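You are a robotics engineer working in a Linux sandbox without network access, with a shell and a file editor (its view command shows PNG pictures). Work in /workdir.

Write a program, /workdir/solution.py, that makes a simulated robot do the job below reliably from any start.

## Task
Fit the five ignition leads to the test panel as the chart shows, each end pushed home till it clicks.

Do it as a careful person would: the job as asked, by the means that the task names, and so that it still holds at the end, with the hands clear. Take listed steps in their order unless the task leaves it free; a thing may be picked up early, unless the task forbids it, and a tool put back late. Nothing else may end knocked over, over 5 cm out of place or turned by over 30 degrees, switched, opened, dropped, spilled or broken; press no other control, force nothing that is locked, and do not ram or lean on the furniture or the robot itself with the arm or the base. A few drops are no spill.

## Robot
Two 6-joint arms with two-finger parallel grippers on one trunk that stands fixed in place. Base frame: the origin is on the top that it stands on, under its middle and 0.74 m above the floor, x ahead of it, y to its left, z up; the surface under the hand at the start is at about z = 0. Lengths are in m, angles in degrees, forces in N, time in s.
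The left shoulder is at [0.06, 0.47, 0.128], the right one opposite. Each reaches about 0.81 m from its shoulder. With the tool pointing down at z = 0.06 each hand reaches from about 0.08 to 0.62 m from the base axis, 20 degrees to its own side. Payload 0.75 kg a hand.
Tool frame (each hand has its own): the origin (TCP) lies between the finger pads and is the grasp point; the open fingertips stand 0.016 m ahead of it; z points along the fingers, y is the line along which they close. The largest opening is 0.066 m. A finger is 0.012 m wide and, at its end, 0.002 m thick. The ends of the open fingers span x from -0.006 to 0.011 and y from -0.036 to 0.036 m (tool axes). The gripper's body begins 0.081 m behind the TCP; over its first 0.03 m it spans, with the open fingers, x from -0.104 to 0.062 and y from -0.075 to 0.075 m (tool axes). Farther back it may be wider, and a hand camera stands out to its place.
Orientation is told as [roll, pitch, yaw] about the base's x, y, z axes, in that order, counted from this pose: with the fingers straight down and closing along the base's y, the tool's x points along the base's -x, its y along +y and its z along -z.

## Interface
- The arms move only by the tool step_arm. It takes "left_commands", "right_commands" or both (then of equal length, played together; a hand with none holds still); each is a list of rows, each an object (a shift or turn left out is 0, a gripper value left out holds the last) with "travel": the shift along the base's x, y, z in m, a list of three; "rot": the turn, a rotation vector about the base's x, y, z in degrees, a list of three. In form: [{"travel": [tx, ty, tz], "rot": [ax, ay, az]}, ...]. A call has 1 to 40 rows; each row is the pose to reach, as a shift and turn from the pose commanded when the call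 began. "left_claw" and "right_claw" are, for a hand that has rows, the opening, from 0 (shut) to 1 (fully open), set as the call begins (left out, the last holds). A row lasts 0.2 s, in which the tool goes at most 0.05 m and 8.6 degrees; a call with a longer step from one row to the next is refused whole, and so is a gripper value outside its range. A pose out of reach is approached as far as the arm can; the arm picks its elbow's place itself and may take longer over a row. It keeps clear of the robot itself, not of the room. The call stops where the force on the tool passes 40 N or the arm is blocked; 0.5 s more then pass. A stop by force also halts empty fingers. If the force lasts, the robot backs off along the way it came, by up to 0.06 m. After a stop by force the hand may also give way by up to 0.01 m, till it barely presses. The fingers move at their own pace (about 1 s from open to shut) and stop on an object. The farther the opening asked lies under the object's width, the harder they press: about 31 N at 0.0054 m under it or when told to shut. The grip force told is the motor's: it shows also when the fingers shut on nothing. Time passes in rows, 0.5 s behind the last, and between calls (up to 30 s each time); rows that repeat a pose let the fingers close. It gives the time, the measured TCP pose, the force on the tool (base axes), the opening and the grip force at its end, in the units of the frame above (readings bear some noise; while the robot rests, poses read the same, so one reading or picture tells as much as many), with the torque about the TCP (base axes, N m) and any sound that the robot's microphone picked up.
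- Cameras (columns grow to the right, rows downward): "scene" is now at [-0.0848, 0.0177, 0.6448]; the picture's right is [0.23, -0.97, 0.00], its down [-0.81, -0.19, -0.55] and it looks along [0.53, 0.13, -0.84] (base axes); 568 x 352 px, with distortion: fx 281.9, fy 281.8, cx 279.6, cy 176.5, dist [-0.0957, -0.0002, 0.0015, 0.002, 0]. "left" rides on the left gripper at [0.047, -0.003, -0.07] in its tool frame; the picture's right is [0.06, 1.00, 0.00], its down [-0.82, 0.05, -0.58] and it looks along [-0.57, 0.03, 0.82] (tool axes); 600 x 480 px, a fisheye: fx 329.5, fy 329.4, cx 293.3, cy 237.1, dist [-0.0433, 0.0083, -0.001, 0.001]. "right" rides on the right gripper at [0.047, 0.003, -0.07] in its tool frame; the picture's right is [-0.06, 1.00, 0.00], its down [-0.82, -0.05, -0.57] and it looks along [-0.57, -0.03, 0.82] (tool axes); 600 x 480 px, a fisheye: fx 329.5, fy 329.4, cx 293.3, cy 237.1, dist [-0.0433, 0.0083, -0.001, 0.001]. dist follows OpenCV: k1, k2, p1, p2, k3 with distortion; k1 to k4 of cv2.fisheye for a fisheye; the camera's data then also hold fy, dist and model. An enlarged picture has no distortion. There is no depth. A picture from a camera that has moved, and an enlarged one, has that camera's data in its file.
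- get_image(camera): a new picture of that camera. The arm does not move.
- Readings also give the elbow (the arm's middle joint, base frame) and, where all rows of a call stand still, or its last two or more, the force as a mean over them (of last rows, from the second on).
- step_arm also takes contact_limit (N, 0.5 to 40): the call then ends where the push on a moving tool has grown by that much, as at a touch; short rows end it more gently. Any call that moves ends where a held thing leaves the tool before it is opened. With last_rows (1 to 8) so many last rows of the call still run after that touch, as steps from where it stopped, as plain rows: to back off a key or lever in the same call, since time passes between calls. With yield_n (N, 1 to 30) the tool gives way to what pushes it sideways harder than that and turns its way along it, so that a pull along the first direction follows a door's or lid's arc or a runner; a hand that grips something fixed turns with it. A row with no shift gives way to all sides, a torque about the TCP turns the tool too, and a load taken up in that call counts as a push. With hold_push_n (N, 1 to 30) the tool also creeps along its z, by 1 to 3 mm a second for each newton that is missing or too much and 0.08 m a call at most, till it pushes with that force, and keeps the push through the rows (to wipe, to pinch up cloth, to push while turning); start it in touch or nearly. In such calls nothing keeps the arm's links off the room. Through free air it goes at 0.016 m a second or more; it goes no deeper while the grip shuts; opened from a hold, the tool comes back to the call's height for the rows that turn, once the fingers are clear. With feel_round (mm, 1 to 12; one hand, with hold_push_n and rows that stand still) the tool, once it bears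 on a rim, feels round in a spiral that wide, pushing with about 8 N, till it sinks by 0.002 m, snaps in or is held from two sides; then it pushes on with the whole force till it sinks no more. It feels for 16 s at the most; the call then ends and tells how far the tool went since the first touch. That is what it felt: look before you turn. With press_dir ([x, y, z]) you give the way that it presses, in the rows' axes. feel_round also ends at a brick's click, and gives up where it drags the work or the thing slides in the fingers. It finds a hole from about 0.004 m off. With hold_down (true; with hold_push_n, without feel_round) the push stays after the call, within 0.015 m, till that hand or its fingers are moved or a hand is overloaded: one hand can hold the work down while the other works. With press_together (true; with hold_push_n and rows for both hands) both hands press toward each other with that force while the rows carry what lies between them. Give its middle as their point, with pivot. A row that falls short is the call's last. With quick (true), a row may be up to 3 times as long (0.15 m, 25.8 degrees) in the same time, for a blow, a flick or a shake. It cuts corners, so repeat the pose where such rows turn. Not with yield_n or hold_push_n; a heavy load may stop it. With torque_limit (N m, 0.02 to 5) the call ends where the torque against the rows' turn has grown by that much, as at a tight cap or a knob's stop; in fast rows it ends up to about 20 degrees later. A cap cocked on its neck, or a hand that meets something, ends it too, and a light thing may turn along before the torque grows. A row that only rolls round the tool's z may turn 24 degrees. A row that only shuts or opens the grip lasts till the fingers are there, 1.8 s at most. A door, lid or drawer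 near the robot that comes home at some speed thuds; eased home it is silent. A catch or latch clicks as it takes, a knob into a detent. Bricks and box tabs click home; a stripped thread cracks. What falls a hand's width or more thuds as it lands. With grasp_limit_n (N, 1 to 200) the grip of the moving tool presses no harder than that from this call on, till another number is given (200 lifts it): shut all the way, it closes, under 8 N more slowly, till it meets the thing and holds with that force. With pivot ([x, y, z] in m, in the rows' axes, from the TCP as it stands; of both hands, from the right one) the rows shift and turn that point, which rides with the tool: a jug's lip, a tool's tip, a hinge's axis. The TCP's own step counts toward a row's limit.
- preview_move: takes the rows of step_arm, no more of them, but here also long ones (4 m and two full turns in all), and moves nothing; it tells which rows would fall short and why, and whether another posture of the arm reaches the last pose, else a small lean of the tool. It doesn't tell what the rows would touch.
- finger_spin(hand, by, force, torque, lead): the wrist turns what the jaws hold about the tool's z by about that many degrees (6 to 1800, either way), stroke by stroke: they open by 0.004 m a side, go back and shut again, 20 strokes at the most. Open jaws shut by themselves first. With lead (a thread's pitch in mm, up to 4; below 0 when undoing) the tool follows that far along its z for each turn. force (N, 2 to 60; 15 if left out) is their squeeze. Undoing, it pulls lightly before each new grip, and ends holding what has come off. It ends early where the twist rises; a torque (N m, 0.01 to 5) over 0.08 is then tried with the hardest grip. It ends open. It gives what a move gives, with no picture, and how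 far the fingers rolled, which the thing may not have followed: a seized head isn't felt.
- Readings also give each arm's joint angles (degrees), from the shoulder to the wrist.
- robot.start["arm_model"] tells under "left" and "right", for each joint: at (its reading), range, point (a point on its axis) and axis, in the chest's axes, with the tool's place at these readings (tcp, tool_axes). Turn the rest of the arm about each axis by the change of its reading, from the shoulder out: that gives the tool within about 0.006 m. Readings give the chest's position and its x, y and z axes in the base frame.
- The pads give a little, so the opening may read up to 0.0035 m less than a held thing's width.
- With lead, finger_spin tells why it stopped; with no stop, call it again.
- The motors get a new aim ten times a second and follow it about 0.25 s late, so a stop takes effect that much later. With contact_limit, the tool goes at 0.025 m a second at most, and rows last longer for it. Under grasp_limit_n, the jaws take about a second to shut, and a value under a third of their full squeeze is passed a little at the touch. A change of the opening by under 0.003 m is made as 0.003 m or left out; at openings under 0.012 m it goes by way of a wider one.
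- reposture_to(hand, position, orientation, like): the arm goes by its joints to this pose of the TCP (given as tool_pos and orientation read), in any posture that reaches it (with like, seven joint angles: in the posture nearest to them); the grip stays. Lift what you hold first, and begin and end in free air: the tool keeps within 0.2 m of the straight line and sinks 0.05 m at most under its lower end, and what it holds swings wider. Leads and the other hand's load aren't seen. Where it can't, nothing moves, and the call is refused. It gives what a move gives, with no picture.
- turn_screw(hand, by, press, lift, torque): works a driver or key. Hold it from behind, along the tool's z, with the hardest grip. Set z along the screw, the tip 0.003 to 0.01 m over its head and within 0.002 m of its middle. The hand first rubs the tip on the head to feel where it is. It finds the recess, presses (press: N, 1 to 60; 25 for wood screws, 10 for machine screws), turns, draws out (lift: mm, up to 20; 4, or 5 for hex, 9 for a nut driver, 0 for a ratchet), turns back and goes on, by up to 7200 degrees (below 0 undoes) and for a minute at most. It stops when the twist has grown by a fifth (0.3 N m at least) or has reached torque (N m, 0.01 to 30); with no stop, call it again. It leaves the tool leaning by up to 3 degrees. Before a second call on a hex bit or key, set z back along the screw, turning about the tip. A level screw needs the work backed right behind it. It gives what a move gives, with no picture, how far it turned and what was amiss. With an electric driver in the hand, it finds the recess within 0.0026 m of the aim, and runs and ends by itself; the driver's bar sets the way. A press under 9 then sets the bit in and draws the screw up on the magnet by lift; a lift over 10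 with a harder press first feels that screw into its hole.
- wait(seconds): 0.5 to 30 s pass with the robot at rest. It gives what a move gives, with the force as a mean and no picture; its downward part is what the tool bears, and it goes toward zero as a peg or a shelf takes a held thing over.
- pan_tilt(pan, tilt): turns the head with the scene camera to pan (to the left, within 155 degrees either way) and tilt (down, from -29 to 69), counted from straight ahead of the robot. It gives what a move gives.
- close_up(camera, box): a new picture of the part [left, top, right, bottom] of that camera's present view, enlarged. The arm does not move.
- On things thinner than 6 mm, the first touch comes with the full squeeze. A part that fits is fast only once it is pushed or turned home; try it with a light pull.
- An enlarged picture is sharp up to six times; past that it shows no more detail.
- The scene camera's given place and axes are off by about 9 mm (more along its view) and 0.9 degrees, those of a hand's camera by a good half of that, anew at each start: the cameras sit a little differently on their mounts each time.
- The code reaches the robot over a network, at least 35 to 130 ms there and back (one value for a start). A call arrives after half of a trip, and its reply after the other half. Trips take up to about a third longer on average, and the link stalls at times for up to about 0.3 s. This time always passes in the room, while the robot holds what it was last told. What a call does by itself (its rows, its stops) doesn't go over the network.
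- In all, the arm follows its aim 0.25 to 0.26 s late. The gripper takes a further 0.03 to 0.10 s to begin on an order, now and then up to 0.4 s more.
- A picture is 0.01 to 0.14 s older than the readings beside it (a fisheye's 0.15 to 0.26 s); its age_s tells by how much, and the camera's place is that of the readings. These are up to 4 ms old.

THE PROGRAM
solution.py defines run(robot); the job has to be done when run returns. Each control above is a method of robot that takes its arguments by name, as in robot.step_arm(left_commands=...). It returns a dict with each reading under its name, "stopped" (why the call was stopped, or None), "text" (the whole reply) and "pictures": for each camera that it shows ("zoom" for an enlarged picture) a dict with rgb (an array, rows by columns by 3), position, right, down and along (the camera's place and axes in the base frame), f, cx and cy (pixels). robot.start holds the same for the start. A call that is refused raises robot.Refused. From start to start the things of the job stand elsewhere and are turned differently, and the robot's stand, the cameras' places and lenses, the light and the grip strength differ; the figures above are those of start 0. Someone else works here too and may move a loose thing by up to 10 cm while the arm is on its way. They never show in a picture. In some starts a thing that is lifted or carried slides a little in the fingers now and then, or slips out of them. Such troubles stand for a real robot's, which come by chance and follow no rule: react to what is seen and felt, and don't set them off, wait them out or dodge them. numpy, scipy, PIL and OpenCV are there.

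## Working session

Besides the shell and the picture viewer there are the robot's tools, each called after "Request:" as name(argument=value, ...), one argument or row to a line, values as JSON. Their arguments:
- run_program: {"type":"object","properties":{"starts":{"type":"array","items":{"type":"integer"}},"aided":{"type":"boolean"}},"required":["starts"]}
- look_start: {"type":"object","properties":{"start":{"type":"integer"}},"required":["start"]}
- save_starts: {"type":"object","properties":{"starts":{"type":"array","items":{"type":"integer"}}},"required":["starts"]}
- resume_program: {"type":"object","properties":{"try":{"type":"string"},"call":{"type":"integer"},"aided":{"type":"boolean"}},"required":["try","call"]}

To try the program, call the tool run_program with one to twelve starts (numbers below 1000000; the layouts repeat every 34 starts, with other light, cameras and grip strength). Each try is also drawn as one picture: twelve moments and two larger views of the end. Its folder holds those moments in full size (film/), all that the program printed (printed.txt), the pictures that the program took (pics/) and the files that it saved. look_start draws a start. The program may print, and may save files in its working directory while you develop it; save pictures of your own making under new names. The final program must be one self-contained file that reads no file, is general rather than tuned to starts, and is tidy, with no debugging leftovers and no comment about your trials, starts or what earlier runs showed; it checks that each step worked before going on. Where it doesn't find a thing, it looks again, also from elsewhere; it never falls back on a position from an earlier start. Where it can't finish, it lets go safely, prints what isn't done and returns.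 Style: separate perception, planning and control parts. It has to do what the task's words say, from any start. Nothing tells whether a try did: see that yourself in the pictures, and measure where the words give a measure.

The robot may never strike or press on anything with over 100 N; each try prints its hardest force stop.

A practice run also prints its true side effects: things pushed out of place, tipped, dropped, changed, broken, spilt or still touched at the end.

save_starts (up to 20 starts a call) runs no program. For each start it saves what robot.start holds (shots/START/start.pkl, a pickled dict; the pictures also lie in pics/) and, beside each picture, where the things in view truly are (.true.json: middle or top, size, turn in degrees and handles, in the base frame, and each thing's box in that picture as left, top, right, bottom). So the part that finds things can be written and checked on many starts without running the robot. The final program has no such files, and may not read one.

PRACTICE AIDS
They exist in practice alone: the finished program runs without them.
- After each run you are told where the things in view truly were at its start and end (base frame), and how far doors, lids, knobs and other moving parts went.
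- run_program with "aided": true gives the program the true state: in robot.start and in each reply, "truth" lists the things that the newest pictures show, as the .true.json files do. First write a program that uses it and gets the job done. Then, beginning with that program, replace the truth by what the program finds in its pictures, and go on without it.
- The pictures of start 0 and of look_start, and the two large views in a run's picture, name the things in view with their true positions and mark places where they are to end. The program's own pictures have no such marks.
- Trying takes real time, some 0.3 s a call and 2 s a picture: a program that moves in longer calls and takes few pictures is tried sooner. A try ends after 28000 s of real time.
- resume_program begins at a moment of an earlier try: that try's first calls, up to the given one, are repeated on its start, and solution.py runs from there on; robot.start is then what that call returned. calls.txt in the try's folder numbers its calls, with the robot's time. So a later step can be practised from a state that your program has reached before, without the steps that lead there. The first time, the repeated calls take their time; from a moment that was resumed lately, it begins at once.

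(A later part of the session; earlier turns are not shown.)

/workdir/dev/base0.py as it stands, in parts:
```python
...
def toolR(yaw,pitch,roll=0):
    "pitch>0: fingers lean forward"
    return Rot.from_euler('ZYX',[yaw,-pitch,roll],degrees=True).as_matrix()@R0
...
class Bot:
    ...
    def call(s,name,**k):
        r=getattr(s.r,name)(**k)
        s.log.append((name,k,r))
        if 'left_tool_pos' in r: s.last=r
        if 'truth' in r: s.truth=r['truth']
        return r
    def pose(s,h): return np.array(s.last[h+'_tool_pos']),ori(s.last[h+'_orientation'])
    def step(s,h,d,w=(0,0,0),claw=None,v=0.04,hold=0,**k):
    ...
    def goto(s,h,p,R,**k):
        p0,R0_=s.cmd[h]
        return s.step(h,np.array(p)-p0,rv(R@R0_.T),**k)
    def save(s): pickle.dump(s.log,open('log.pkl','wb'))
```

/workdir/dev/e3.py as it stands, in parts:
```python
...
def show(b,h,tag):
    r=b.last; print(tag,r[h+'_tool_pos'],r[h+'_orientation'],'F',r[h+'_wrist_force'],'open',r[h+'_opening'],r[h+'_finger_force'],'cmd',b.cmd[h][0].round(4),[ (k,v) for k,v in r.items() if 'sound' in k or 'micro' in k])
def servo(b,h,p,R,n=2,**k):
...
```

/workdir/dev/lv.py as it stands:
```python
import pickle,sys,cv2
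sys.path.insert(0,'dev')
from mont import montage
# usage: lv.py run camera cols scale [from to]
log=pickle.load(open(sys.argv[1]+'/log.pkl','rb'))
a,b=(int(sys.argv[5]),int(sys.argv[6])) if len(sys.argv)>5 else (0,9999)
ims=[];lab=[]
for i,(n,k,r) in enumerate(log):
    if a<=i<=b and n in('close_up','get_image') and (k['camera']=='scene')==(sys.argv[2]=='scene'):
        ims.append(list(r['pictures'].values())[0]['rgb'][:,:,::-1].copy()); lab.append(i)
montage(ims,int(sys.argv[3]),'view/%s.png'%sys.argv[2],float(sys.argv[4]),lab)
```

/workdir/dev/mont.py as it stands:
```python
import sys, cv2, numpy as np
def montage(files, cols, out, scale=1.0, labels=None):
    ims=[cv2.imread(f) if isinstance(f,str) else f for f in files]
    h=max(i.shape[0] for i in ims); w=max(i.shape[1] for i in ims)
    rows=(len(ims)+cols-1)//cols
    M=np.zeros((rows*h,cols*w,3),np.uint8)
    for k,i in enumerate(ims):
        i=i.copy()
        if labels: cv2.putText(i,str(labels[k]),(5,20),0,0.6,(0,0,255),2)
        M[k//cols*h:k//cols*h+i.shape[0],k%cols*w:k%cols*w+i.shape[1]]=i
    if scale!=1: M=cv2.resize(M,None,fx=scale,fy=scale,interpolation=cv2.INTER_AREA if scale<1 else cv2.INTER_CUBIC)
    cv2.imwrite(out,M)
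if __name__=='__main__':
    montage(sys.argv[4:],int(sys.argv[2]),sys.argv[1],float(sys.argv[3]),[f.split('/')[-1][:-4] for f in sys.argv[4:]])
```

```bash
cd /workdir && cat > dev/panels.py <<'EOF'
import pickle,numpy as np,cv2,json
from scipy.optimize import least_squares
from scipy.spatial.transform import Rotation as Rot
np.set_printoptions(precision=3,suppress=True,linewidth=200)
def proj(p,X):
    q=(X-p['position'])@np.stack([p['right'],p['down'],p['along']],1)
    K=np.array([[p['f'],0,p['cx']],[0,p['fy'],p['cy']],[0,0,1]])
    return cv2.projectPoints(q,np.zeros(3),np.zeros(3),K,np.array(p['dist'],float))[0][:,0]
def ray(p,u):
    K=np.array([[p['f'],0,p['cx']],[0,p['fy'],p['cy']],[0,0,1]])
    n=cv2.undistortPoints(np.array(u,float).reshape(-1,1,2),K,np.array(p['dist'],float))[:,0]
    return np.c_[n,np.ones(len(n))]@np.stack([p['right'],p['down'],p['along']])
def plane(p,u,z):
    d=ray(p,u); return p['position']+d*((z-p['position'][2])/d[:,2])[:,None]
out={}
for i in range(34):
    d=pickle.load(open(f'shots/{i}/start.pkl','rb')); p=d['pictures']['scene']
    hsv=cv2.cvtColor(p['rgb'],cv2.COLOR_RGB2HSV)
    m=((hsv[...,0]>92)&(hsv[...,0]<118)&(hsv[...,1]>50)&(hsv[...,2]>25)).astype(np.uint8)
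    v,u=np.nonzero(m); X=plane(p,np.c_[u,v],0.004)
    ok=(X[:,0]>0.3)&(X[:,0]<0.62)&(abs(X[:,1])<0.4); m[:]=0; m[v[ok],u[ok]]=1
    n,l,st,c=cv2.connectedComponentsWithStats(cv2.dilate(m,np.ones((3,7),np.uint8)))
    k=1+st[1:,2].argmax(); v,u=np.nonzero((l==k)&(m>0)); X=plane(p,np.c_[u,v],0.004)
    best=min((np.ptp(np.percentile(X[:,:2]@[np.cos(a),np.sin(a)],[2,60])),a) for a in np.radians(np.arange(-25,25,0.5)))
    a=best[1]; e=np.array([np.cos(a),np.sin(a)]); f=np.array([-e[1],e[0]])
    s=X[:,:2]@f; fr=np.percentile(X[:,:2]@e,2); c=e*fr+f*(s.min()+s.max())/2
    out[i]=(c,np.degrees(a),np.ptp(s))
    print(i,c,round(np.degrees(a),1),round(np.ptp(s),3),d['left_tool_pos'],d['right_tool_pos'],p['position'])
pickle.dump(out,open('dev/panels.pkl','wb'))
EOF
python3 dev/panels.py
```

```text
0 [ 0.449 -0.048] 0.5 0.381 [0.3145, 0.1609, 0.2739] [0.3207, -0.1456, 0.2738] [-0.085  0.018  0.645]
1 [ 0.451 -0.067] 0.0 0.382 [0.3224, 0.1433, 0.2736] [0.323, -0.1415, 0.2739] [-0.083  0.009  0.645]
2 [0.379 0.032] 0.0 0.369 [0.3059, 0.3316, 0.3153] [0.2853, -0.0436, 0.2735] [-0.082  0.014  0.641]
3 [ 0.371 -0.059] 0.5 0.379 [0.325, 0.1376, 0.2731] [0.317, -0.1546, 0.274] [-0.088 -0.018  0.642]
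4 [ 0.409 -0.025] 1.0 0.367 [0.2893, 0.2033, 0.2744] [0.2778, -0.076, 0.2734] [-0.087  0.007  0.64 ]
5 [ 0.462 -0.051] -0.5 0.387 [0.3258, 0.134, 0.2737] [0.3161, -0.1567, 0.2738] [-0.077  0.01   0.652]
6 [0.462 0.025] 0.0 0.36 [0.2914, 0.2, 0.2748] [0.3005, -0.4699, 0.3243] [-0.093 -0.005  0.635]
7 [ 0.342 -0.076] 0.0 0.38 [0.3188, 0.1512, 0.2736] [0.327, -0.1312, 0.2736] [-0.088 -0.011  0.64 ]
8 [ 0.432 -0.03 ] -2.5 0.386 [0.305, 0.1788, 0.3002] [0.2824, -0.0598, 0.273] [-0.081 -0.013  0.648]
9 [ 0.341 -0.053] -0.5 0.38 [0.3067, 0.1757, 0.2747] [0.2659, -0.1108, 0.3012] [-0.089 -0.003  0.638]
10 [ 0.45  -0.066] -0.5 0.386 [0.3173, 0.1552, 0.2738] [0.2764, -0.0822, 0.273] [-0.078  0.01   0.651]
11 [0.412 0.07 ] 0.5 0.173 [0.2989, 0.1883, 0.2738] [0.2866, -0.0363, 0.2732] [-0.089  0.006  0.639]
12 [ 0.341 -0.064] 0.5 0.382 [0.3285, 0.1284, 0.2734] [0.2556, -0.1331, 0.3058] [-0.089 -0.011  0.639]
13 [ 0.346 -0.081] 0.5 0.382 [0.3321, 0.1179, 0.273] [0.2748, -0.0897, 0.2738] [-0.089 -0.001  0.639]
14 [0.459 0.076] -0.5 0.372 [0.3462, 0.3209, 0.3029] [0.3008, -0.47, 0.3251] [-0.078  0.025  0.655]
15 [0.459 0.038] 0.0 0.373 [0.2721, 0.2263, 0.326] [0.3004, -0.4701, 0.3242] [-0.084  0.006  0.644]
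16 [ 0.443 -0.066] 0.0 0.382 [0.3213, 0.1464, 0.2738] [0.3305, -0.1239, 0.2737] [-0.073  0.002  0.656]
17 [ 0.443 -0.051] -1.5 0.369 [0.3093, 0.1705, 0.274] [0.2653, -0.1132, 0.3009] [-0.081 -0.005  0.647]
18 [0.412 0.037] -1.0 0.112 [0.311, 0.1667, 0.2737] [0.2836, -0.0528, 0.2736] [-0.086  0.012  0.643]
19 [ 0.447 -0.078] 0.0 0.389 [0.3074, 0.1737, 0.2739] [0.272, -0.0959, 0.3117] [-0.081 -0.004  0.647]
20 [0.453 0.083] -0.5 0.374 [0.3644, 0.438, 0.2744] [0.3007, -0.4696, 0.3247] [-0.087 -0.002  0.64 ]
21 [0.433 0.047] 0.5 0.377 [0.3239, 0.3027, 0.2745] [0.2827, -0.0576, 0.2729] [-0.075 -0.004  0.654]
22 [0.449 0.044] 0.0 0.383 [0.3105, 0.2803, 0.3214] [0.2847, -0.0491, 0.273] [-0.082  0.002  0.645]
23 [ 0.438 -0.066] 0.5 0.373 [0.3088, 0.1714, 0.2738] [0.2631, -0.1172, 0.2985] [-0.071  0.006  0.659]
24 [ 0.34  -0.064] -0.5 0.368 [0.3101, 0.1695, 0.3086] [0.2736, -0.0913, 0.2936] [-0.09  -0.003  0.638]
25 [0.443 0.094] -0.5 0.384 [0.2916, 0.3001, 0.3029] [0.3002, -0.4703, 0.3243] [-0.079  0.021  0.652]
26 [ 0.363 -0.022] 0.0 0.37 [0.2986, 0.1888, 0.2744] [0.2801, -0.0692, 0.2731] [-0.088 -0.006  0.64 ]
27 [0.379 0.029] 0.5 0.38 [0.374, 0.2978, 0.2745] [0.3004, -0.4701, 0.3245] [-0.079  0.012  0.65 ]
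28 [ 0.352 -0.057] 0.0 0.4 [0.3072, 0.1753, 0.2735] [0.2659, -0.1122, 0.3013] [-0.083 -0.013  0.646]
29 [0.354 0.007] 1.0 0.244 [0.3315, 0.1211, 0.2733] [0.2738, -0.0916, 0.2739] [-0.086 -0.01   0.642]
30 [ 0.456 -0.064] -1.0 0.372 [0.3122, 0.1657, 0.274] [0.3245, -0.138, 0.2735] [-0.08  -0.004  0.648]
31 [0.443 0.151] 0.5 0.1 [0.2899, 0.3024, 0.3263] [0.3005, -0.4701, 0.3243] [-0.077  0.025  0.656]
32 [ 0.402 -0.005] 1.0 0.383 [0.2978, 0.1912, 0.2736] [0.2827, -0.0571, 0.2731] [-0.078  0.003  0.65 ]
33 [0.467 0.022] 1.5 0.393 [0.2724, 0.2263, 0.3083] [0.2852, -0.0434, 0.2762] [-0.083  0.012  0.646]
```

```bash
cd /workdir && cat > dev/e4.py <<'EOF'
def run(robot):
    b=Bot(robot); b.truth=robot.start['truth']; T0=b.truth
    for h,c,yaw in(('left',[0.359,0.239,0.0085],1),('left',[0.358,0.281,0.0075],1),('right',[0.346,-0.175,0.0075],-5)):
        c=np.array(c)
        for dy,pit in((0,-30),(60 if h=='right' else -60,20)):
            R=toolR(yaw+dy,pit)
            cam=R@[0.047,0,-0.07]; al=R@[-0.57,0,0.82]; dn=R@[-0.82,0,-0.58]
            d=al-0.35*dn; d/=np.linalg.norm(d)
            p=c-0.135*d-cam
            print(p)
            b.goto(h,p+[0,0,0.05],R); b.goto(h,p,R,hold=2)
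            b.call('close_up',camera=h,box=[193,25,393,225])
        b.goto(h,[0.28,0.42*(1 if h=='left' else -1),0.25],toolR(0,0)) if c[1]!=0.239 else None
    # finger pictures against a plain background at several openings
    for h in('left','right'):
        for o in(1,0.55,0.2):
            b.step(h,[0,0,0],claw=o); b.call('close_up',camera=h,box=[110,100,490,400])
    b.save()
EOF
cat dev/base0.py dev/e4.py > solution.py
```

```text
(no output)
```

Request:
run_program(
  starts=[0],
  aided=true,
)

```text
start 0: the program ran to its end; ended at 36 s after 32 calls; force stops 0; side effects: none; picture: runs/007_start0/film.png
truly, at the start (base frame, m): orange plug lead middle [0.218, 0.046, 0.003]; orange tower plug middle [0.3, 0.136, 0.008], turned -52.0 degrees; spark plug boot middle [0.326, 0.103, 0.009], turned -52.0 degrees; orange plug lead middle [0.237, 0.258, 0.003]; orange tower plug middle [0.358, 0.281, 0.008], turned -89.0 degrees; spark plug boot middle [0.359, 0.239, 0.009], turned -89.0 degrees; orange plug lead middle [0.298, 0.442, 0.003]; orange tower plug middle [0.417, 0.413, 0.008], turned -113.0 degrees; spark plug boot middle [0.401, 0.375, 0.009], turned -113.0 degrees; orange plug lead middle [0.413, -0.412, 0.003]; orange tower plug middle [0.535, -0.426, 0.008], turned -106.0 degrees; spark plug boot middle [0.524, -0.466, 0.009], turned -106.0 degrees; grey coil lead middle [0.226, -0.186, 0.003]; grey tower plug middle [0.346, -0.175, 0.008], turned -95.0 degrees; grey tower plug middle [0.343, -0.217, 0.008], turned -95.0 degrees
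truly, at the end (base frame, m): orange plug lead middle [0.218, 0.046, 0.003]; orange tower plug middle [0.3, 0.136, 0.008], turned -52.0 degrees; spark plug boot middle [0.326, 0.103, 0.009], turned -52.0 degrees; orange plug lead middle [0.237, 0.258, 0.003]; orange tower plug middle [0.358, 0.281, 0.008], turned -89.0 degrees; spark plug boot middle [0.359, 0.239, 0.009], turned -89.0 degrees; orange plug lead middle [0.298, 0.442, 0.003]; orange tower plug middle [0.417, 0.413, 0.008], turned -113.0 degrees; spark plug boot middle [0.401, 0.375, 0.009], turned -113.0 degrees; orange plug lead middle [0.413, -0.412, 0.003]; orange tower plug middle [0.535, -0.426, 0.008], turned -106.0 degrees; spark plug boot middle [0.524, -0.466, 0.009], turned -106.0 degrees; grey coil lead middle [0.226, -0.186, 0.003]; grey tower plug middle [0.346, -0.175, 0.008], turned -95.0 degrees; grey tower plug middle [0.343, -0.217, 0.008], turned -95.0 degrees; ball bearing middle [0.305, -0.735, 0.007], turned -90.0 degrees
[0.39858188 0.2396909  0.05505655]
[0.35373746 0.24775834 0.06875207]
[0.39758188 0.2816909  0.05405655]
[0.35273746 0.28975834 0.06775207]
[ 0.38543726 -0.17845031  0.05405655]
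[ 0.34013933 -0.18336991  0.06775207]
```

```bash
cd /workdir && python3 dev/lv.py runs/007_start0 hand 4 0.75
```

```text
(no output)
```

View /workdir/view/hand.png

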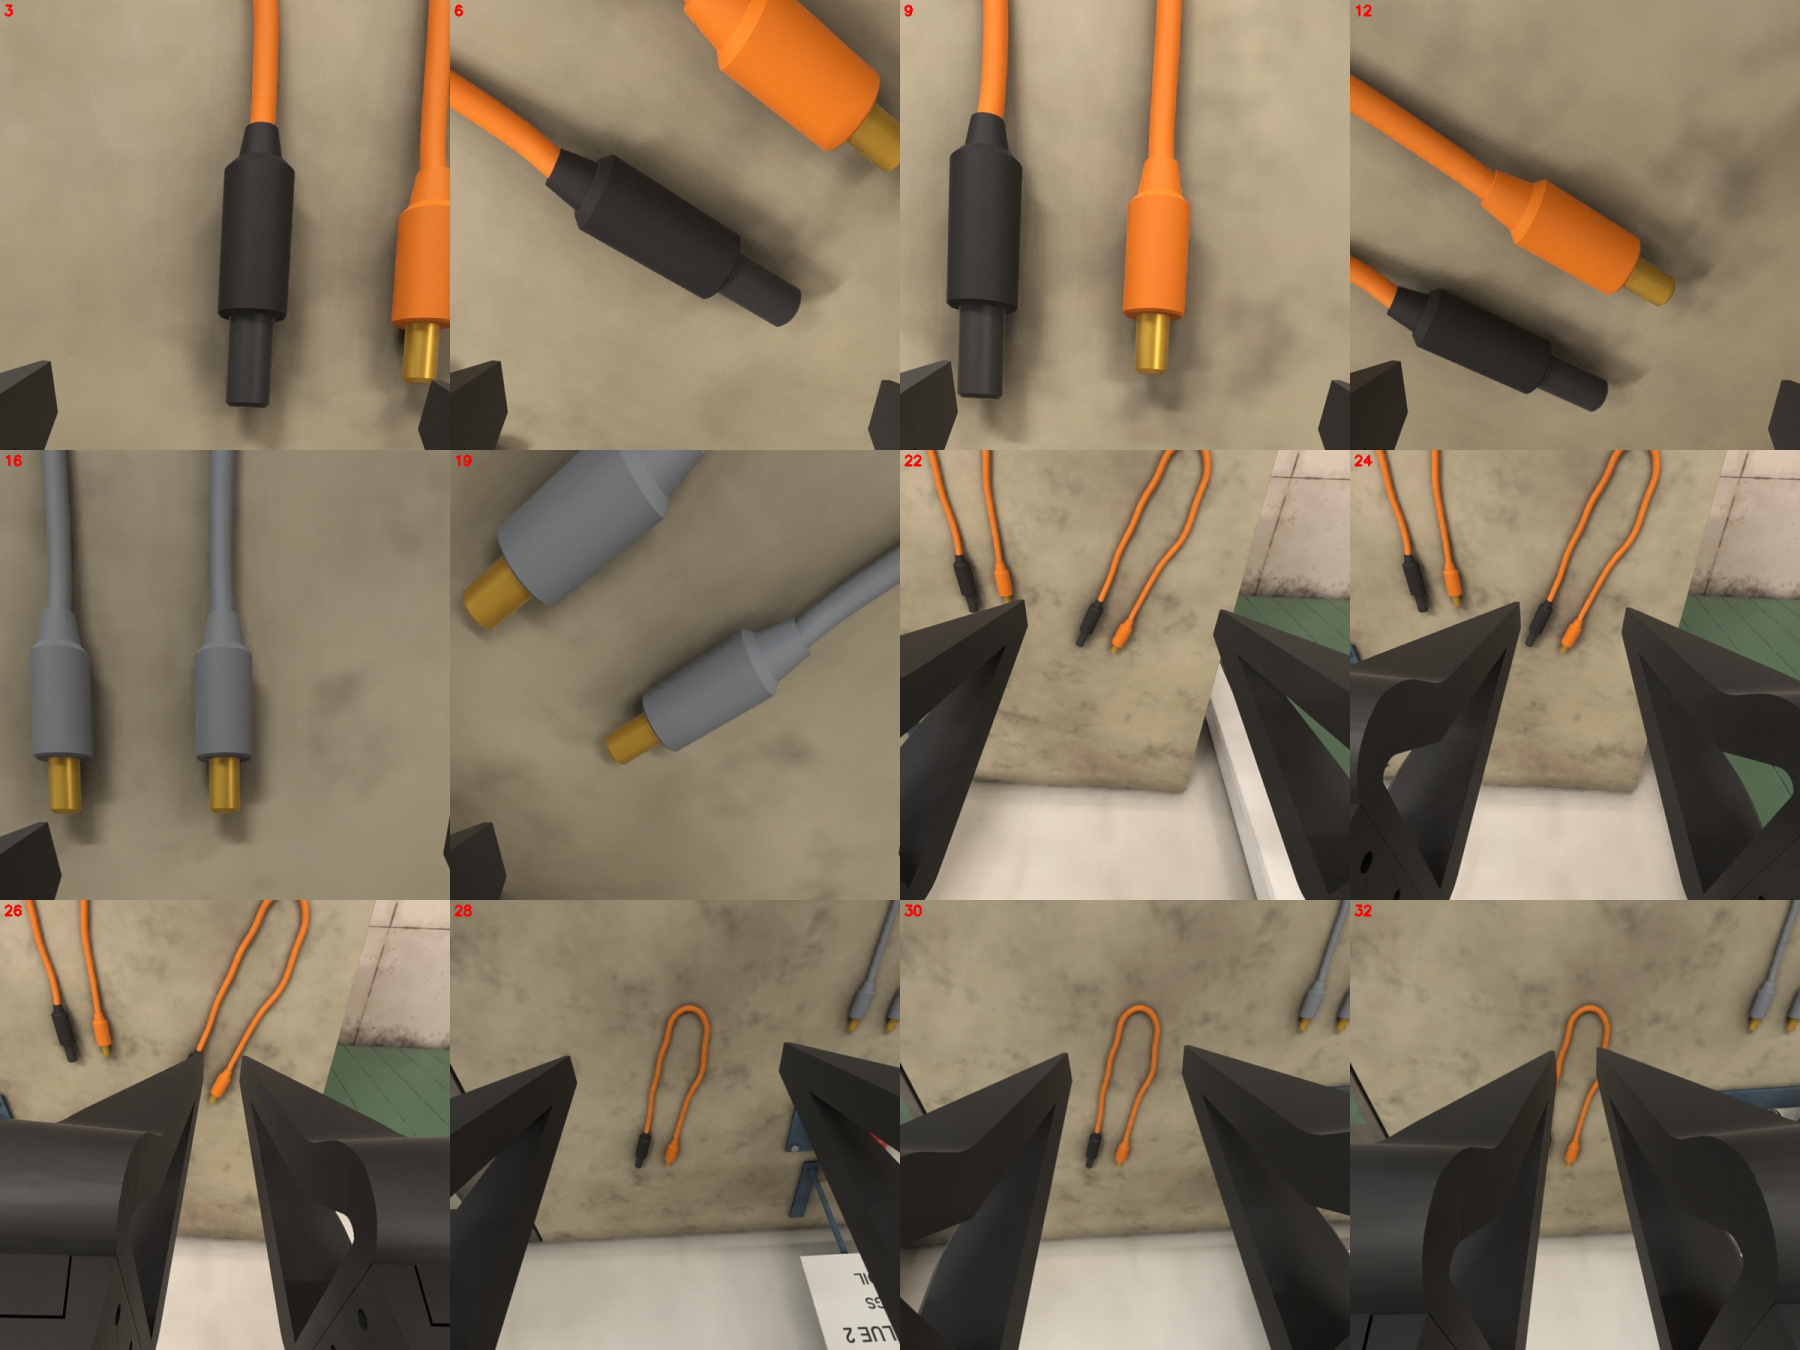

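```bash
cd /workdir && df -h . | tail -1 && mkdir -p src && cat > src/a_geometry.py <<'EOF'
"""Fit the five ignition leads to the test panel."""

import itertools
from dataclasses import dataclass

import cv2
import numpy as np
from scipy import ndimage
from scipy.optimize import least_squares
from scipy.spatial.transform import Rotation

# ======================================================================================
# Geometry
# ======================================================================================

MM = 1e-3
X_AXIS, Y_AXIS, Z_AXIS = np.eye(3)
TOOL_DOWN = np.diag([-1.0, 1.0, -1.0])


def unit(v):
    return v / np.linalg.norm(v, axis=-1, keepdims=True)


def norm(v):
    return float(np.linalg.norm(v))


def turn(rotvec):
    """Rotation matrix of a rotation vector in radians."""
    return cv2.Rodrigues(np.asarray(rotvec, float))[0]


def rotvec(matrix):
    return Rotation.from_matrix(matrix).as_rotvec()


def heading(yaw):
    """Level unit vector for a yaw in degrees."""
    return np.array([np.cos(np.radians(yaw)), np.sin(np.radians(yaw)), 0.0])


def yaw_of(v):
    return float(np.degrees(np.arctan2(v[1], v[0])))


def wrap(degrees):
    return (degrees + 180.0) % 360.0 - 180.0


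def align(a, b):
    """Smallest rotation that takes direction a to direction b."""
    axis = np.cross(a, b)
    return turn(axis / max(norm(axis), 1e-12) * np.arctan2(norm(axis), a @ b))


def tool_axes(yaw, pitch, roll=0.0):
    """Fingers leaning forward by pitch, rolled about the level direction of yaw."""
    return Rotation.from_euler("ZXY", [yaw, roll, -pitch], degrees=True).as_matrix() @ TOOL_DOWN


@dataclass(frozen=True)
class Pose:
    p: np.ndarray
    R: np.ndarray

    def __matmul__(self, other):
        return Pose(self.p + self.R @ other.p, self.R @ other.R)

    def inverse(self):
        return Pose(-self.R.T @ self.p, self.R.T)

    def apply(self, points):
        return np.asarray(points) @ self.R.T + self.p

    def local(self, points):
        return (np.asarray(points) - self.p) @ self.R

    def moved(self, shift, spin=(0.0, 0.0, 0.0)):
        """Shifted, and turned about its own origin, along the parent's axes."""
        return Pose(self.p + shift, turn(spin) @ self.R)

    def to(self, other):
        """Shift and rotation vector that lead to the other pose."""
        return np.r_[other.p - self.p, rotvec(other.R @ self.R.T)]


class View:
    """A picture together with the camera that took it."""

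    def __init__(self, picture, pose=None):
        self.picture = picture
        self.rgb = np.asarray(picture["rgb"])
        axes = np.stack([picture["right"], picture["down"], picture["along"]], 1)
        self.pose = pose or Pose(np.array(picture["position"], float),
                                 Rotation.from_matrix(axes).as_matrix())
        self.f = np.array([picture["f"], picture.get("fy", picture["f"])])
        self.centre = np.array([picture["cx"], picture["cy"]])
        self.model = picture.get("model")
        self.dist = np.array(picture.get("dist", ()), float)
        self.size = np.array(self.rgb.shape[1::-1])

    def at(self, pose):
        return View(self.picture, pose)

    def project(self, points, pose=None):
        q = (pose or self.pose).local(points)
        n = q[..., :2] / np.maximum(q[..., 2:], 1e-4)
        r2 = np.sum(n * n, -1, keepdims=True)
        if self.model == "fisheye":
            r = np.sqrt(r2) + 1e-12
            t = np.arctan(r)
            n = n / r * t * np.polyval(np.r_[self.dist[::-1], 1.0], t * t)
        elif self.model:
            k1, k2, p1, p2, k3 = self.dist
            x, y, s = n[..., :1], n[..., 1:], np.minimum(r2, 2.5)
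            n = n * (1 + k1 * s + k2 * s ** 2 + k3 * s ** 3) + np.concatenate(
                [2 * p1 * x * y + p2 * (r2 + 2 * x * x), p1 * (r2 + 2 * y * y) + 2 * p2 * x * y], -1)
        return n * self.f + self.centre

    def rays(self, pixels):
        n = (np.atleast_2d(pixels).astype(float) - self.centre) / self.f
        if self.model:
            undistort = cv2.fisheye.undistortPoints if self.model == "fisheye" else cv2.undistortPoints
            n = undistort(n.reshape(-1, 1, 2), np.eye(3), self.dist)[:, 0]
        return unit(np.c_[n, np.ones(len(n))]) @ self.pose.R.T

    def on_level(self, pixels, z):
        rays = self.rays(pixels)
        return self.pose.p + rays * ((z - self.pose.p[2]) / rays[:, 2:])

    def shows(self, pixels, margin=2.0):
        return np.all((pixels >= margin) & (pixels <= self.size - 1 - margin), -1)

    def pixels_per_metre(self, point):
        return self.f[0] / max(self.pose.local(point)[2], 0.02)


EOF
cat > dev/prof.py <<'EOF'
import sys,pickle; sys.path.insert(0,'src'); sys.path.insert(0,'dev')
from a_geometry import *
np.set_printoptions(precision=2,suppress=True,linewidth=200)
log=pickle.load(open('runs/007_start0/log.pkl','rb'))
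# side-on rectification with a mm grid
from mont import montage
ims=[]
for i,tip,rear,r in((3,(248,405),(261,123),8.5),(9,(1151-900,372),(1164-900,158),7.5),(16,(224,811-450),(223,612-450),7.5)):
    v=View(log[i][2]['pictures']['zoom'])
    A,B=v.on_level(np.array([tip,rear])/0.75,r*MM); u=unit(A-B); w=np.cross(Z_AXIS,u)
    d,s=np.meshgrid(np.arange(-4,74,1/20),np.arange(-11,11,1/20))
    uv=v.project(A-d[...,None]*MM*u+s[...,None]*MM*w).astype(np.float32)
    im=cv2.remap(v.rgb,uv[...,0],uv[...,1],cv2.INTER_CUBIC)[:,:,::-1].copy()
    im=(255*(im/255.)**0.7).astype(np.uint8)
    for k in range(0,74): cv2.line(im,((k+4)*20,215 if k%5 else 200),((k+4)*20,225),(255,255,0),1)
    for k in range(-10,11): cv2.line(im,(20,220+k*20),(30 if k%5 else 45,220+k*20),(255,255,0),1)
    ims.append(im)
montage(ims,1,'view/m1.png',0.8)
EOF
python3 dev/prof.py
```

```text
/dev/vda        252G  1.6G   80G   2% /
```

View /workdir/view/m1.png

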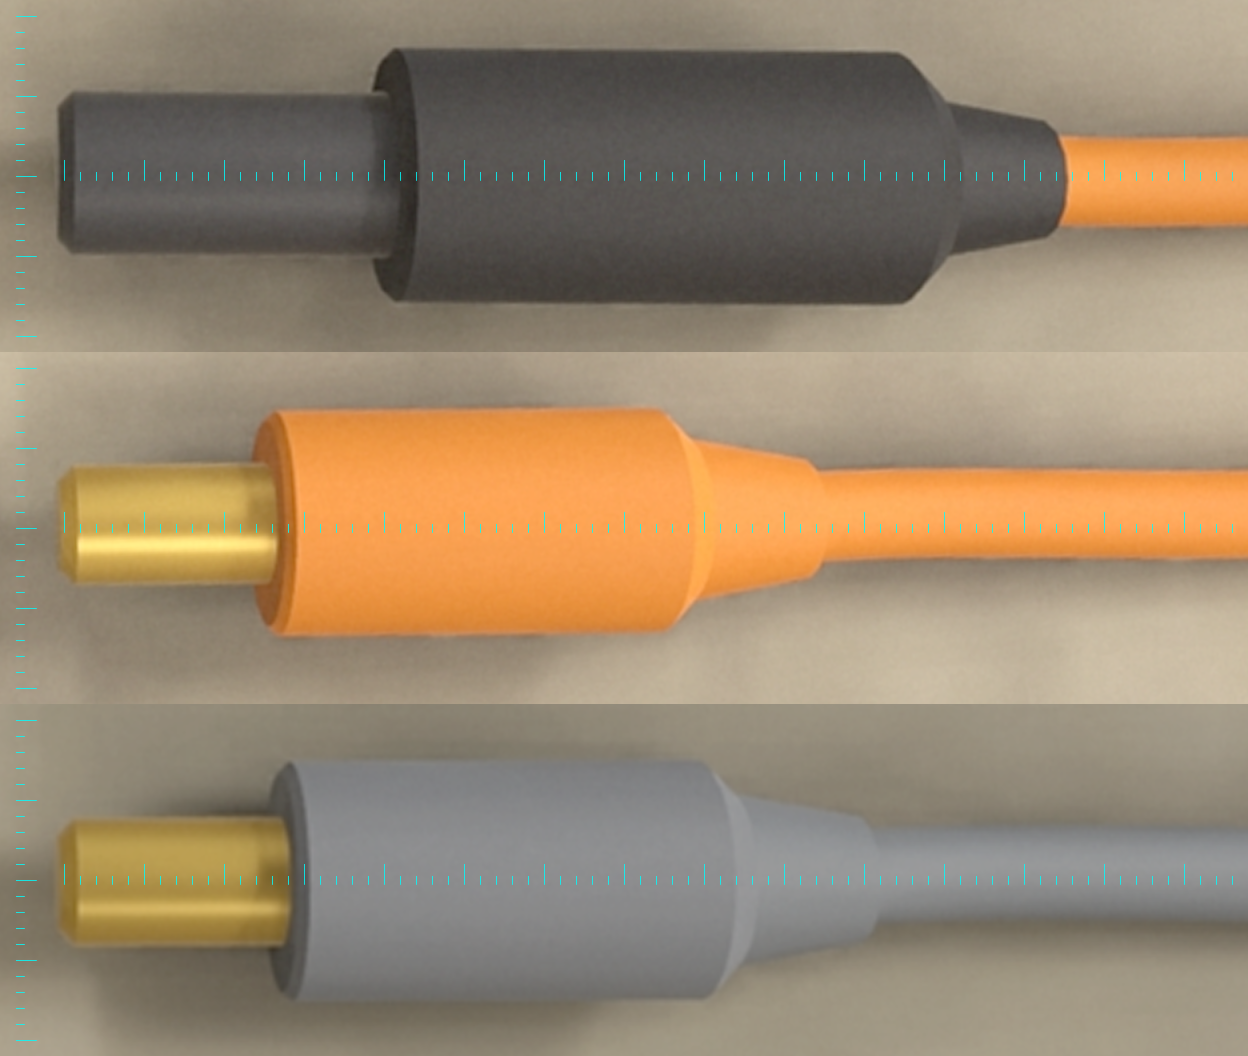

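```bash
cd /workdir && cat > dev/fitlib.py <<'EOF'
import sys,pickle; sys.path.insert(0,'/workdir/src'); sys.path.insert(0,'/workdir/dev')
from a_geometry import *
np.set_printoptions(precision=2,suppress=True,linewidth=200)
def sample(image, px):
    px=px.astype(np.float32)
    return cv2.remap(image,px[...,0],px[...,1],cv2.INTER_LINEAR,borderMode=cv2.BORDER_REPLICATE)
def outline(view, tip, axis, profile):
    """returns (k, t, phi) samples on silhouette + normals"""
    d,r=profile.T
    to=view.pose.p-tip; dc=-to@axis; e1=to+dc*axis; rho=norm(e1); e1=e1/rho; e2=np.cross(axis,e1)
    def pt(D,Rr,ph): return tip-D[...,None]*axis+Rr[...,None]*(np.cos(ph)[...,None]*e1+np.sin(ph)[...,None]*e2)
    S=[];T=[]
    ph=np.linspace(-np.pi,np.pi,48,endpoint=False)
    rings=view.project(pt(d[:,None]+0*ph,r[:,None]+0*ph,ph+0*d[:,None]))
    mask=np.zeros(view.size[::-1],np.uint8)
    for k in range(len(d)-1):
        cv2.fillConvexPoly(mask,cv2.convexHull((rings[k:k+2].reshape(-1,2)*16).round().astype(np.int32)),1,shift=4)
    for k in range(len(d)-2):
        S+=[(k,0,p) for p in ph]; T+=[(0,1e-3)]*len(ph)
        L=d[k+1]-d[k]
        if L>1.5*MM:
            c=(r[k]-(r[k+1]-r[k])/L*(d[k]-dc))/rho
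            if abs(c)<1:
                n=int(L/MM)
                for sg in(-1,1): S+=[(k,(j+.5)/n,sg*np.arccos(c)) for j in range(n)]; T+=[(1e-3,0)]*n
    S=np.array(S);T=np.array(T)
    def P(S,profile=profile):
        k=S[:,0].astype(int); q=profile[k]*(1-S[:,1:2])+profile[k+1]*S[:,1:2]
        return q
    q=P(S); uv=view.project(pt(q[:,0],q[:,1],S[:,2]))
    q2=P(S+np.c_[0*T[:,0],T]); t=unit(view.project(pt(q2[:,0],q2[:,1],S[:,2]+T[:,1]))-uv); n=np.c_[t[:,1],-t[:,0]]
    a=sample(mask.astype(np.float32),(uv+1.8*n)[None])[0]; b=sample(mask.astype(np.float32),(uv-1.8*n)[None])[0]
    n[a>b]*=-1
    keep=(np.minimum(a,b)<0.15)&(np.maximum(a,b)>0.85)&view.shows(uv,6)
    return S[keep],n[keep],e1,P
def edges(img,uv,n,reach):
    s=np.arange(-reach-1,reach+1.01,0.5)
    pr=sample(img,uv[:,None]+s[None,:,None]*n[:,None])
    g=np.linalg.norm(pr[:,4:]-pr[:,:-4],axis=2); s=s[2:-2]
    w=g*np.exp(-0.5*(s/reach)**2); k=np.clip(w.argmax(1),1,len(s)-2); i=np.arange(len(uv))
    a,b,c=g[i,k-1],g[i,k],g[i,k+1]
    off=s[k]+0.5*np.clip(0.5*(a-c)/np.minimum(a-2*b+c,-1e-6),-1,1)
    return uv+off[:,None]*n,b
EOF
cat > dev/prof2.py <<'EOF'
from fitlib import *
from mont import montage
log=pickle.load(open('runs/007_start0/log.pkl','rb'))
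def prof(x): 
    pin,pr,br,be,se,sr,re,rr,L=x
    return np.array([(0,pr-.8),(.8,pr),(pin,pr),(pin,br-.6),(pin+.6,br),(be,br),(se,sr),(re,rr),(re,3),(re+12,3)])*MM
ims=[]
for x0,obs in (([22,5.4,8.5,56,58.5,5.2,66,3.9,0],[(3,(248,405),(261,123)),(6,(790-450,308),(555-450,165)),(9,(980-900,397),(988-900,114)),(12,(1600-1350,396),(1392-1350,299))]),
   ([14,4,7.5,40,42.5,5.2,50,3.9,0],[(9,(1151-900,372),(1164-900,158)),(16,(224,811-450),(223,612-450)),(16,(65,811-450),(60,606-450)),(12,(1667-1350,294),(1487-1350,185)),(19,(612-450,752-450),(803-450,635-450))])):
    x0=np.array(x0,float); V=[];poses=[]
    for i,tip,rear in obs:
        v=View(log[i][2]['pictures']['zoom']); A,B=v.on_level(np.array([tip,rear])/0.75,x0[2]*MM); s=x0[6]*MM/norm(A-B)
        A=v.pose.p+(A-v.pose.p)*s; B=v.pose.p+(B-v.pose.p)*s
        V.append(v); poses.append(np.r_[A,unit(A-B)])
    x=x0.copy(); poses=np.array(poses)
    for it,reach in enumerate((8,6,4,3,2,2,2)):
        D=[]
        for v,p in zip(V,poses):
            S,n,e1,P=outline(v,p[:3],unit(p[3:]),prof(x))
            def pts(p,x,S=S,e1=e1,P=P):
                ax=unit(p[3:]); a=unit(e1-ax*(e1@ax)); q=P(S,prof(x)); return p[:3]-q[:,:1]*ax+q[:,1:]*(np.cos(S[:,2:])*a+np.sin(S[:,2:])*np.cross(ax,a))
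            e,st=edges(cv2.GaussianBlur(v.rgb.astype(np.float32),(0,0),0.6),v.project(pts(p,x)),n,reach)
            D.append((pts,n,e,np.minimum(st/20,1)))
        def f(z):
            xx=z[:9]; r=[(xx-x0)/np.array([1,.5,.001,1,1,.5,1,.5,1])*(30 if it<2 else 0.3)]
            for k,(v,(pts,n,e,w)) in enumerate(zip(V,D)):
                p=z[9+6*k:15+6*k]; r+=[w*np.sum((v.project(pts(p,xx))-e)*n,1),[norm(p[3:])-1,p[5]/0.05]]
            return np.concatenate(r)
        s=least_squares(f,np.r_[x,poses.ravel()],loss='cauchy',f_scale=0.5,x_scale='jac'); x=s.x[:9]; poses=s.x[9:].reshape(-1,6)
    print(x,np.median(abs(s.fun))); print(np.c_[poses[:,:3]*1000,np.degrees(np.arcsin(poses[:,5]))])
    for v,p,(pts,n,e,w) in zip(V,poses,D):
        im=v.rgb[:,:,::-1].copy()
        for q in v.project(pts(p,x)): cv2.circle(im,tuple((q*16).astype(int)),14,(0,255,0),-1,cv2.LINE_AA,4)
        ims.append(im)
montage(ims,5,'view/m1.png',0.6)
EOF
python3 dev/prof2.py
```

```text
[22.    5.39  8.5  56.08 59.4   5.22 66.07  3.96 -0.  ] 0.13670397807821502
[[387.77 246.65  -2.42  -0.36]
 [392.28 237.51   1.7    0.11]
 [387.82 246.67  -4.59  -0.44]
 [391.54 237.75   0.3    0.11]]
[13.73  3.99  7.5  39.68 41.89  5.47 49.72  3.98 -0.  ] 0.16356525933821836
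[[ 378.53  288.77   -1.77    0.87]
 [ 367.46 -174.78    6.97    0.07]
 [ 364.68 -216.63    6.97   -0.81]
 [ 382.13  280.19    1.24    0.59]
 [ 363.97 -174.76    5.84    0.2 ]]
```

```bash
cd /workdir && cat > dev/fing.py <<'EOF'
from fitlib import *
from mont import montage
R0=TOOL_DOWN
def tool(r,h): return Pose(np.array(r[h+'_tool_pos']),Rotation.from_euler('xyz',r[h+'_orientation'],degrees=True).as_matrix()@R0)
log=pickle.load(open('runs/007_start0/log.pkl','rb'))
obs=[]
for i in(22,24,26,28,30,32):
    h=log[i][1]['camera']; v=View(log[i][2]['pictures']['zoom']); r=log[i-1][2]
    m=tool(r,h).inverse()@v.pose; obs.append((h,v,r[h+'_opening'],m)); print(h,r[h+'_opening'],m.p*1000,np.degrees(rotvec(m.R)))
def verts(V,o):
    a=V+[0,o/2,0]; return np.stack([a*[1,-1,1],a])
def pts(V,o):
    out=[];tan=[]
    for F in verts(V,o):
        for k,n in enumerate((14,2,8,14)):
            t=(np.arange(n)+1)/(n+1); out+=list(F[k]+t[:,None]*(F[k+1]-F[k])); tan+=[F[k+1]-F[k]]*n
    return np.array(out),unit(np.array(tan))
# init by clicks
clicks={0:[[(940,638),(1018,600),(1025,600),(1027,625),(985,745)],[(1300,650),(1227,610),(1220,609),(1213,634),(1253,750)]],
1:[[(1440,639),(1513,602),(1520,602),(1519,627),(1485,748)],[(1700,646),(1633,608),(1626,607),(1622,632),(1650,750)]]}
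off={0:(900,450),1:(1350,450)}
V0=np.array([[12,10,-5],[6,2,16],[6,0,16],[-6,0,16],[-12,0,-12]])*MM
def f(z):
    V=z[:15].reshape(5,3); r=[(z[:15]-V0.ravel())/0.02,z[15:18]/0.005,z[18:]/0.01]
    for k,c in clicks.items():
        h,v,o,m=obs[k]; e=(v.project(verts(V,o),m.moved(z[15:18],z[18:]))-(np.array(c)-off[k])/0.75)
        r.append((e*np.array([.1,1,1,1,.1])[None,:,None]).ravel())
    return np.concatenate(r)
s=least_squares(f,np.r_[V0.ravel(),np.zeros(6)],x_scale=0.001); V=s.x[:15].reshape(5,3); print(V*1000,s.x[15:]*1000)
M={'left':s.x[15:],'right':None}
def fitmount(v,V,o,m):
    img=cv2.GaussianBlur(v.rgb.astype(np.float32),(0,0),0.6); g=cv2.GaussianBlur(np.log(img.max(2)+10),(0,0),v.f[0]/330*1.5); gx=cv2.Sobel(g,-1,1,0); gy=cv2.Sobel(g,-1,0,1)
    P,T=pts(V,o); uv=v.project(P,m); t=unit(v.project(P+T*1e-4,m)-uv); n=np.c_[t[:,1],-t[:,0]]; n[len(n)//2:]*=-1
    G=np.array(list(itertools.product(np.arange(-10,10.1,1),np.arange(-10,10.1,1),np.arange(-12,12.1,2))))*MM@m.R.T
    U=v.project(P[None]-G[:,None],m); sc=np.clip(sample(gx,U)*n[:,0]+sample(gy,U)*n[:,1],-1,1).mean(1)
    z=np.r_[G[sc.argmax()],0,0,0]
    for reach in(5,3,2):
        e,st=edges(img,v.project(P,m.moved(z[:3],z[3:])),n,reach)
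        s=least_squares(lambda z:np.r_[np.sum((v.project(P,m.moved(z[:3],z[3:]))-e)*n,1)*np.minimum(st/20,1),z[3:]/0.02],z,loss='cauchy',f_scale=0.5,x_scale=0.001); z=s.x
    return z,np.median(abs(s.fun)),sc.max()
for k in(3,4): M['right'],_,_=fitmount(obs[k][1],V,obs[k][2],obs[k][3]); print(M['right']*1000,_)
V1=V.copy()
for reach in(5,3,2,2):
    D=[]
    for h,v,o,m in obs:
        P,T=pts(V,o); mm=m.moved(M[h][:3],M[h][3:]); uv=v.project(P,mm); t=unit(v.project(P+T*1e-4,mm)-uv); n=np.c_[t[:,1],-t[:,0]]
        e,st=edges(cv2.GaussianBlur(v.rgb.astype(np.float32),(0,0),0.6),uv,n,reach); D.append((n,e,np.minimum(st/20,1)))
    def f(z):
        V=z[:15].reshape(5,3); MM_={'left':z[15:21],'right':z[21:]}; r=[(z[:15]-V1.ravel())/0.02,z[15:]/np.tile([.01]*3+[.02]*3,2)]
        for (h,v,o,m),(n,e,w) in zip(obs,D): r.append(w*np.sum((v.project(pts(V,o)[0],m.moved(MM_[h][:3],MM_[h][3:]))-e)*n,1))
        return np.concatenate(r)
    s=least_squares(f,np.r_[V.ravel(),M['left'],M['right']],loss='cauchy',f_scale=0.5,x_scale=0.001); V=s.x[:15].reshape(5,3); M={'left':s.x[15:21],'right':s.x[21:]}
print(V*1000,M['left']*1000,M['right']*1000,np.median(abs(s.fun)))
Z=[]
for i in range(34):
    d=pickle.load(open(f'shots/{i}/start.pkl','rb'))
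    for h in('left','right'):
        v=View(d['pictures'][h]); m=tool(d,h).inverse()@v.pose
        z,res,sc=fitmount(v,V,d[h+'_opening'],m); Z.append(np.r_[z*1000,res,sc])
Z=np.array(Z); print(Z[:12]); print('mean',Z[0::2].mean(0),Z[1::2].mean(0),'\nstd',Z.std(0),'max',abs(Z).max(0), Z[:,-1].min())
print((V*1000-Z[:,:3].mean(0)*[1,0,1]))
EOF
python3 dev/fing.py
```

```text
left 0.066 [ 48.26  -2.78 -70.29] [-28.02 -26.43  83.57]
left 0.0361 [ 48.26  -2.76 -70.3 ] [-28.03 -26.44  83.56]
left 0.013 [ 48.84  -2.95 -70.58] [-27.96 -26.41  83.66]
right 0.066 [ 46.54   3.19 -69.3 ] [-26.78 -28.47  90.15]
right 0.0361 [ 46.44   3.21 -69.4 ] [-26.78 -28.48  90.17]
right 0.013 [ 46.44   3.21 -69.4 ] [-26.78 -28.48  90.17]
[[  2.49  19.53   2.1 ]
 [  5.95   1.98  20.45]
 [  5.96  -0.29  20.82]
 [ -4.97   0.65  23.05]
 [-21.19   5.38 -16.35]] [ 1.11 -2.84 -1.19 -2.17  0.08  6.75]
[-1.68 -3.8   4.67  2.07 -4.35  6.49] 0.6612607431494173
[  2.7   -3.71   5.79   2.45 -50.78   7.55] 0.6441343715994362
[[-8.61 25.96 43.45]
 [ 6.88 -0.05 16.02]
 [ 5.67 -0.1  19.66]
 [-4.68 -0.14 19.8 ]
 [-4.48 -0.19 20.61]] [  2.65  -1.21  -1.64   8.85 -23.06  13.73] [-2.88 -4.23  3.06 -2.12  4.27  5.53] 0.22198955831004832
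[[ -3.77  -4.45 -11.25   3.82  61.82   3.75   0.3    0.38]
 [ -6.14  -3.3    2.17   1.92  43.79   7.29   0.26   0.53]
 [  1.06   1.89  -1.18  -2.13   2.53  -6.15   0.36   0.5 ]
 [  2.75  21.19  -1.59 194.13 -24.41  86.53   0.28   0.55]
 [ -7.43  -4.99 -22.36  -0.9  142.5   18.41   0.21   0.36]
 [  8.14  -3.03 -14.64   1.15 -26.68 -15.7    0.25   0.48]
 [-14.91  -2.56   6.56  -0.85  69.19  -2.08   0.27   0.44]
 [ -7.28  -5.17   4.62 -47.34  30.71 -15.22   0.19   0.44]
 [ -6.66   8.83  -0.38 145.1   73.15  39.76   0.14   0.31]
 [ -4.56  -7.51   6.22   2.2  -52.85   7.33   0.19   0.44]
 [ -2.53   0.22 -10.02  34.27  34.58   3.13   0.17   0.48]
 [ -4.73  -3.23   5.4  -33.87  -9.03  -8.9    0.14   0.44]]
mean [-5.48 -0.52 -1.65  4.79 37.3   6.5   0.22  0.42] [ -3.74  -1.95   1.78 -13.7   12.64  -6.09   0.21   0.42] 
std [ 5.29  6.    8.05 51.76 48.8  22.06  0.07  0.05] max [ 15.24  22.73  22.36 247.87 146.27  95.86   0.4    0.55] 0.29482499483022356
[[-4.   25.96 43.38]
 [11.49 -0.05 15.95]
 [10.28 -0.1  19.59]
 [-0.07 -0.14 19.73]
 [ 0.13 -0.19 20.55]]
```

```bash
cd /workdir && python3 - <<'EOF'
import pickle,cv2,numpy as np
log=pickle.load(open('runs/007_start0/log.pkl','rb'))
im=log[24][2]['pictures']['zoom']['rgb'][180:420,110:470,::-1]
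im=(255*(im/255.)**0.6).astype(np.uint8)
im=cv2.resize(im,None,fx=3,fy=3,interpolation=cv2.INTER_CUBIC)
for x in range(120,470,20): cv2.putText(im,str(x),((x-110)*3-12,12),0,0.4,(0,0,255)); cv2.line(im,((x-110)*3+1,14),((x-110)*3+1,24),(0,0,255))
for y in range(200,420,20): cv2.putText(im,str(y),(0,(y-180)*3),0,0.4,(0,0,255)); cv2.line(im,(25,(y-180)*3+1),(35,(y-180)*3+1),(0,0,255))
cv2.imwrite('view/m1.png',im)
EOF
```

```text
(no output)
```

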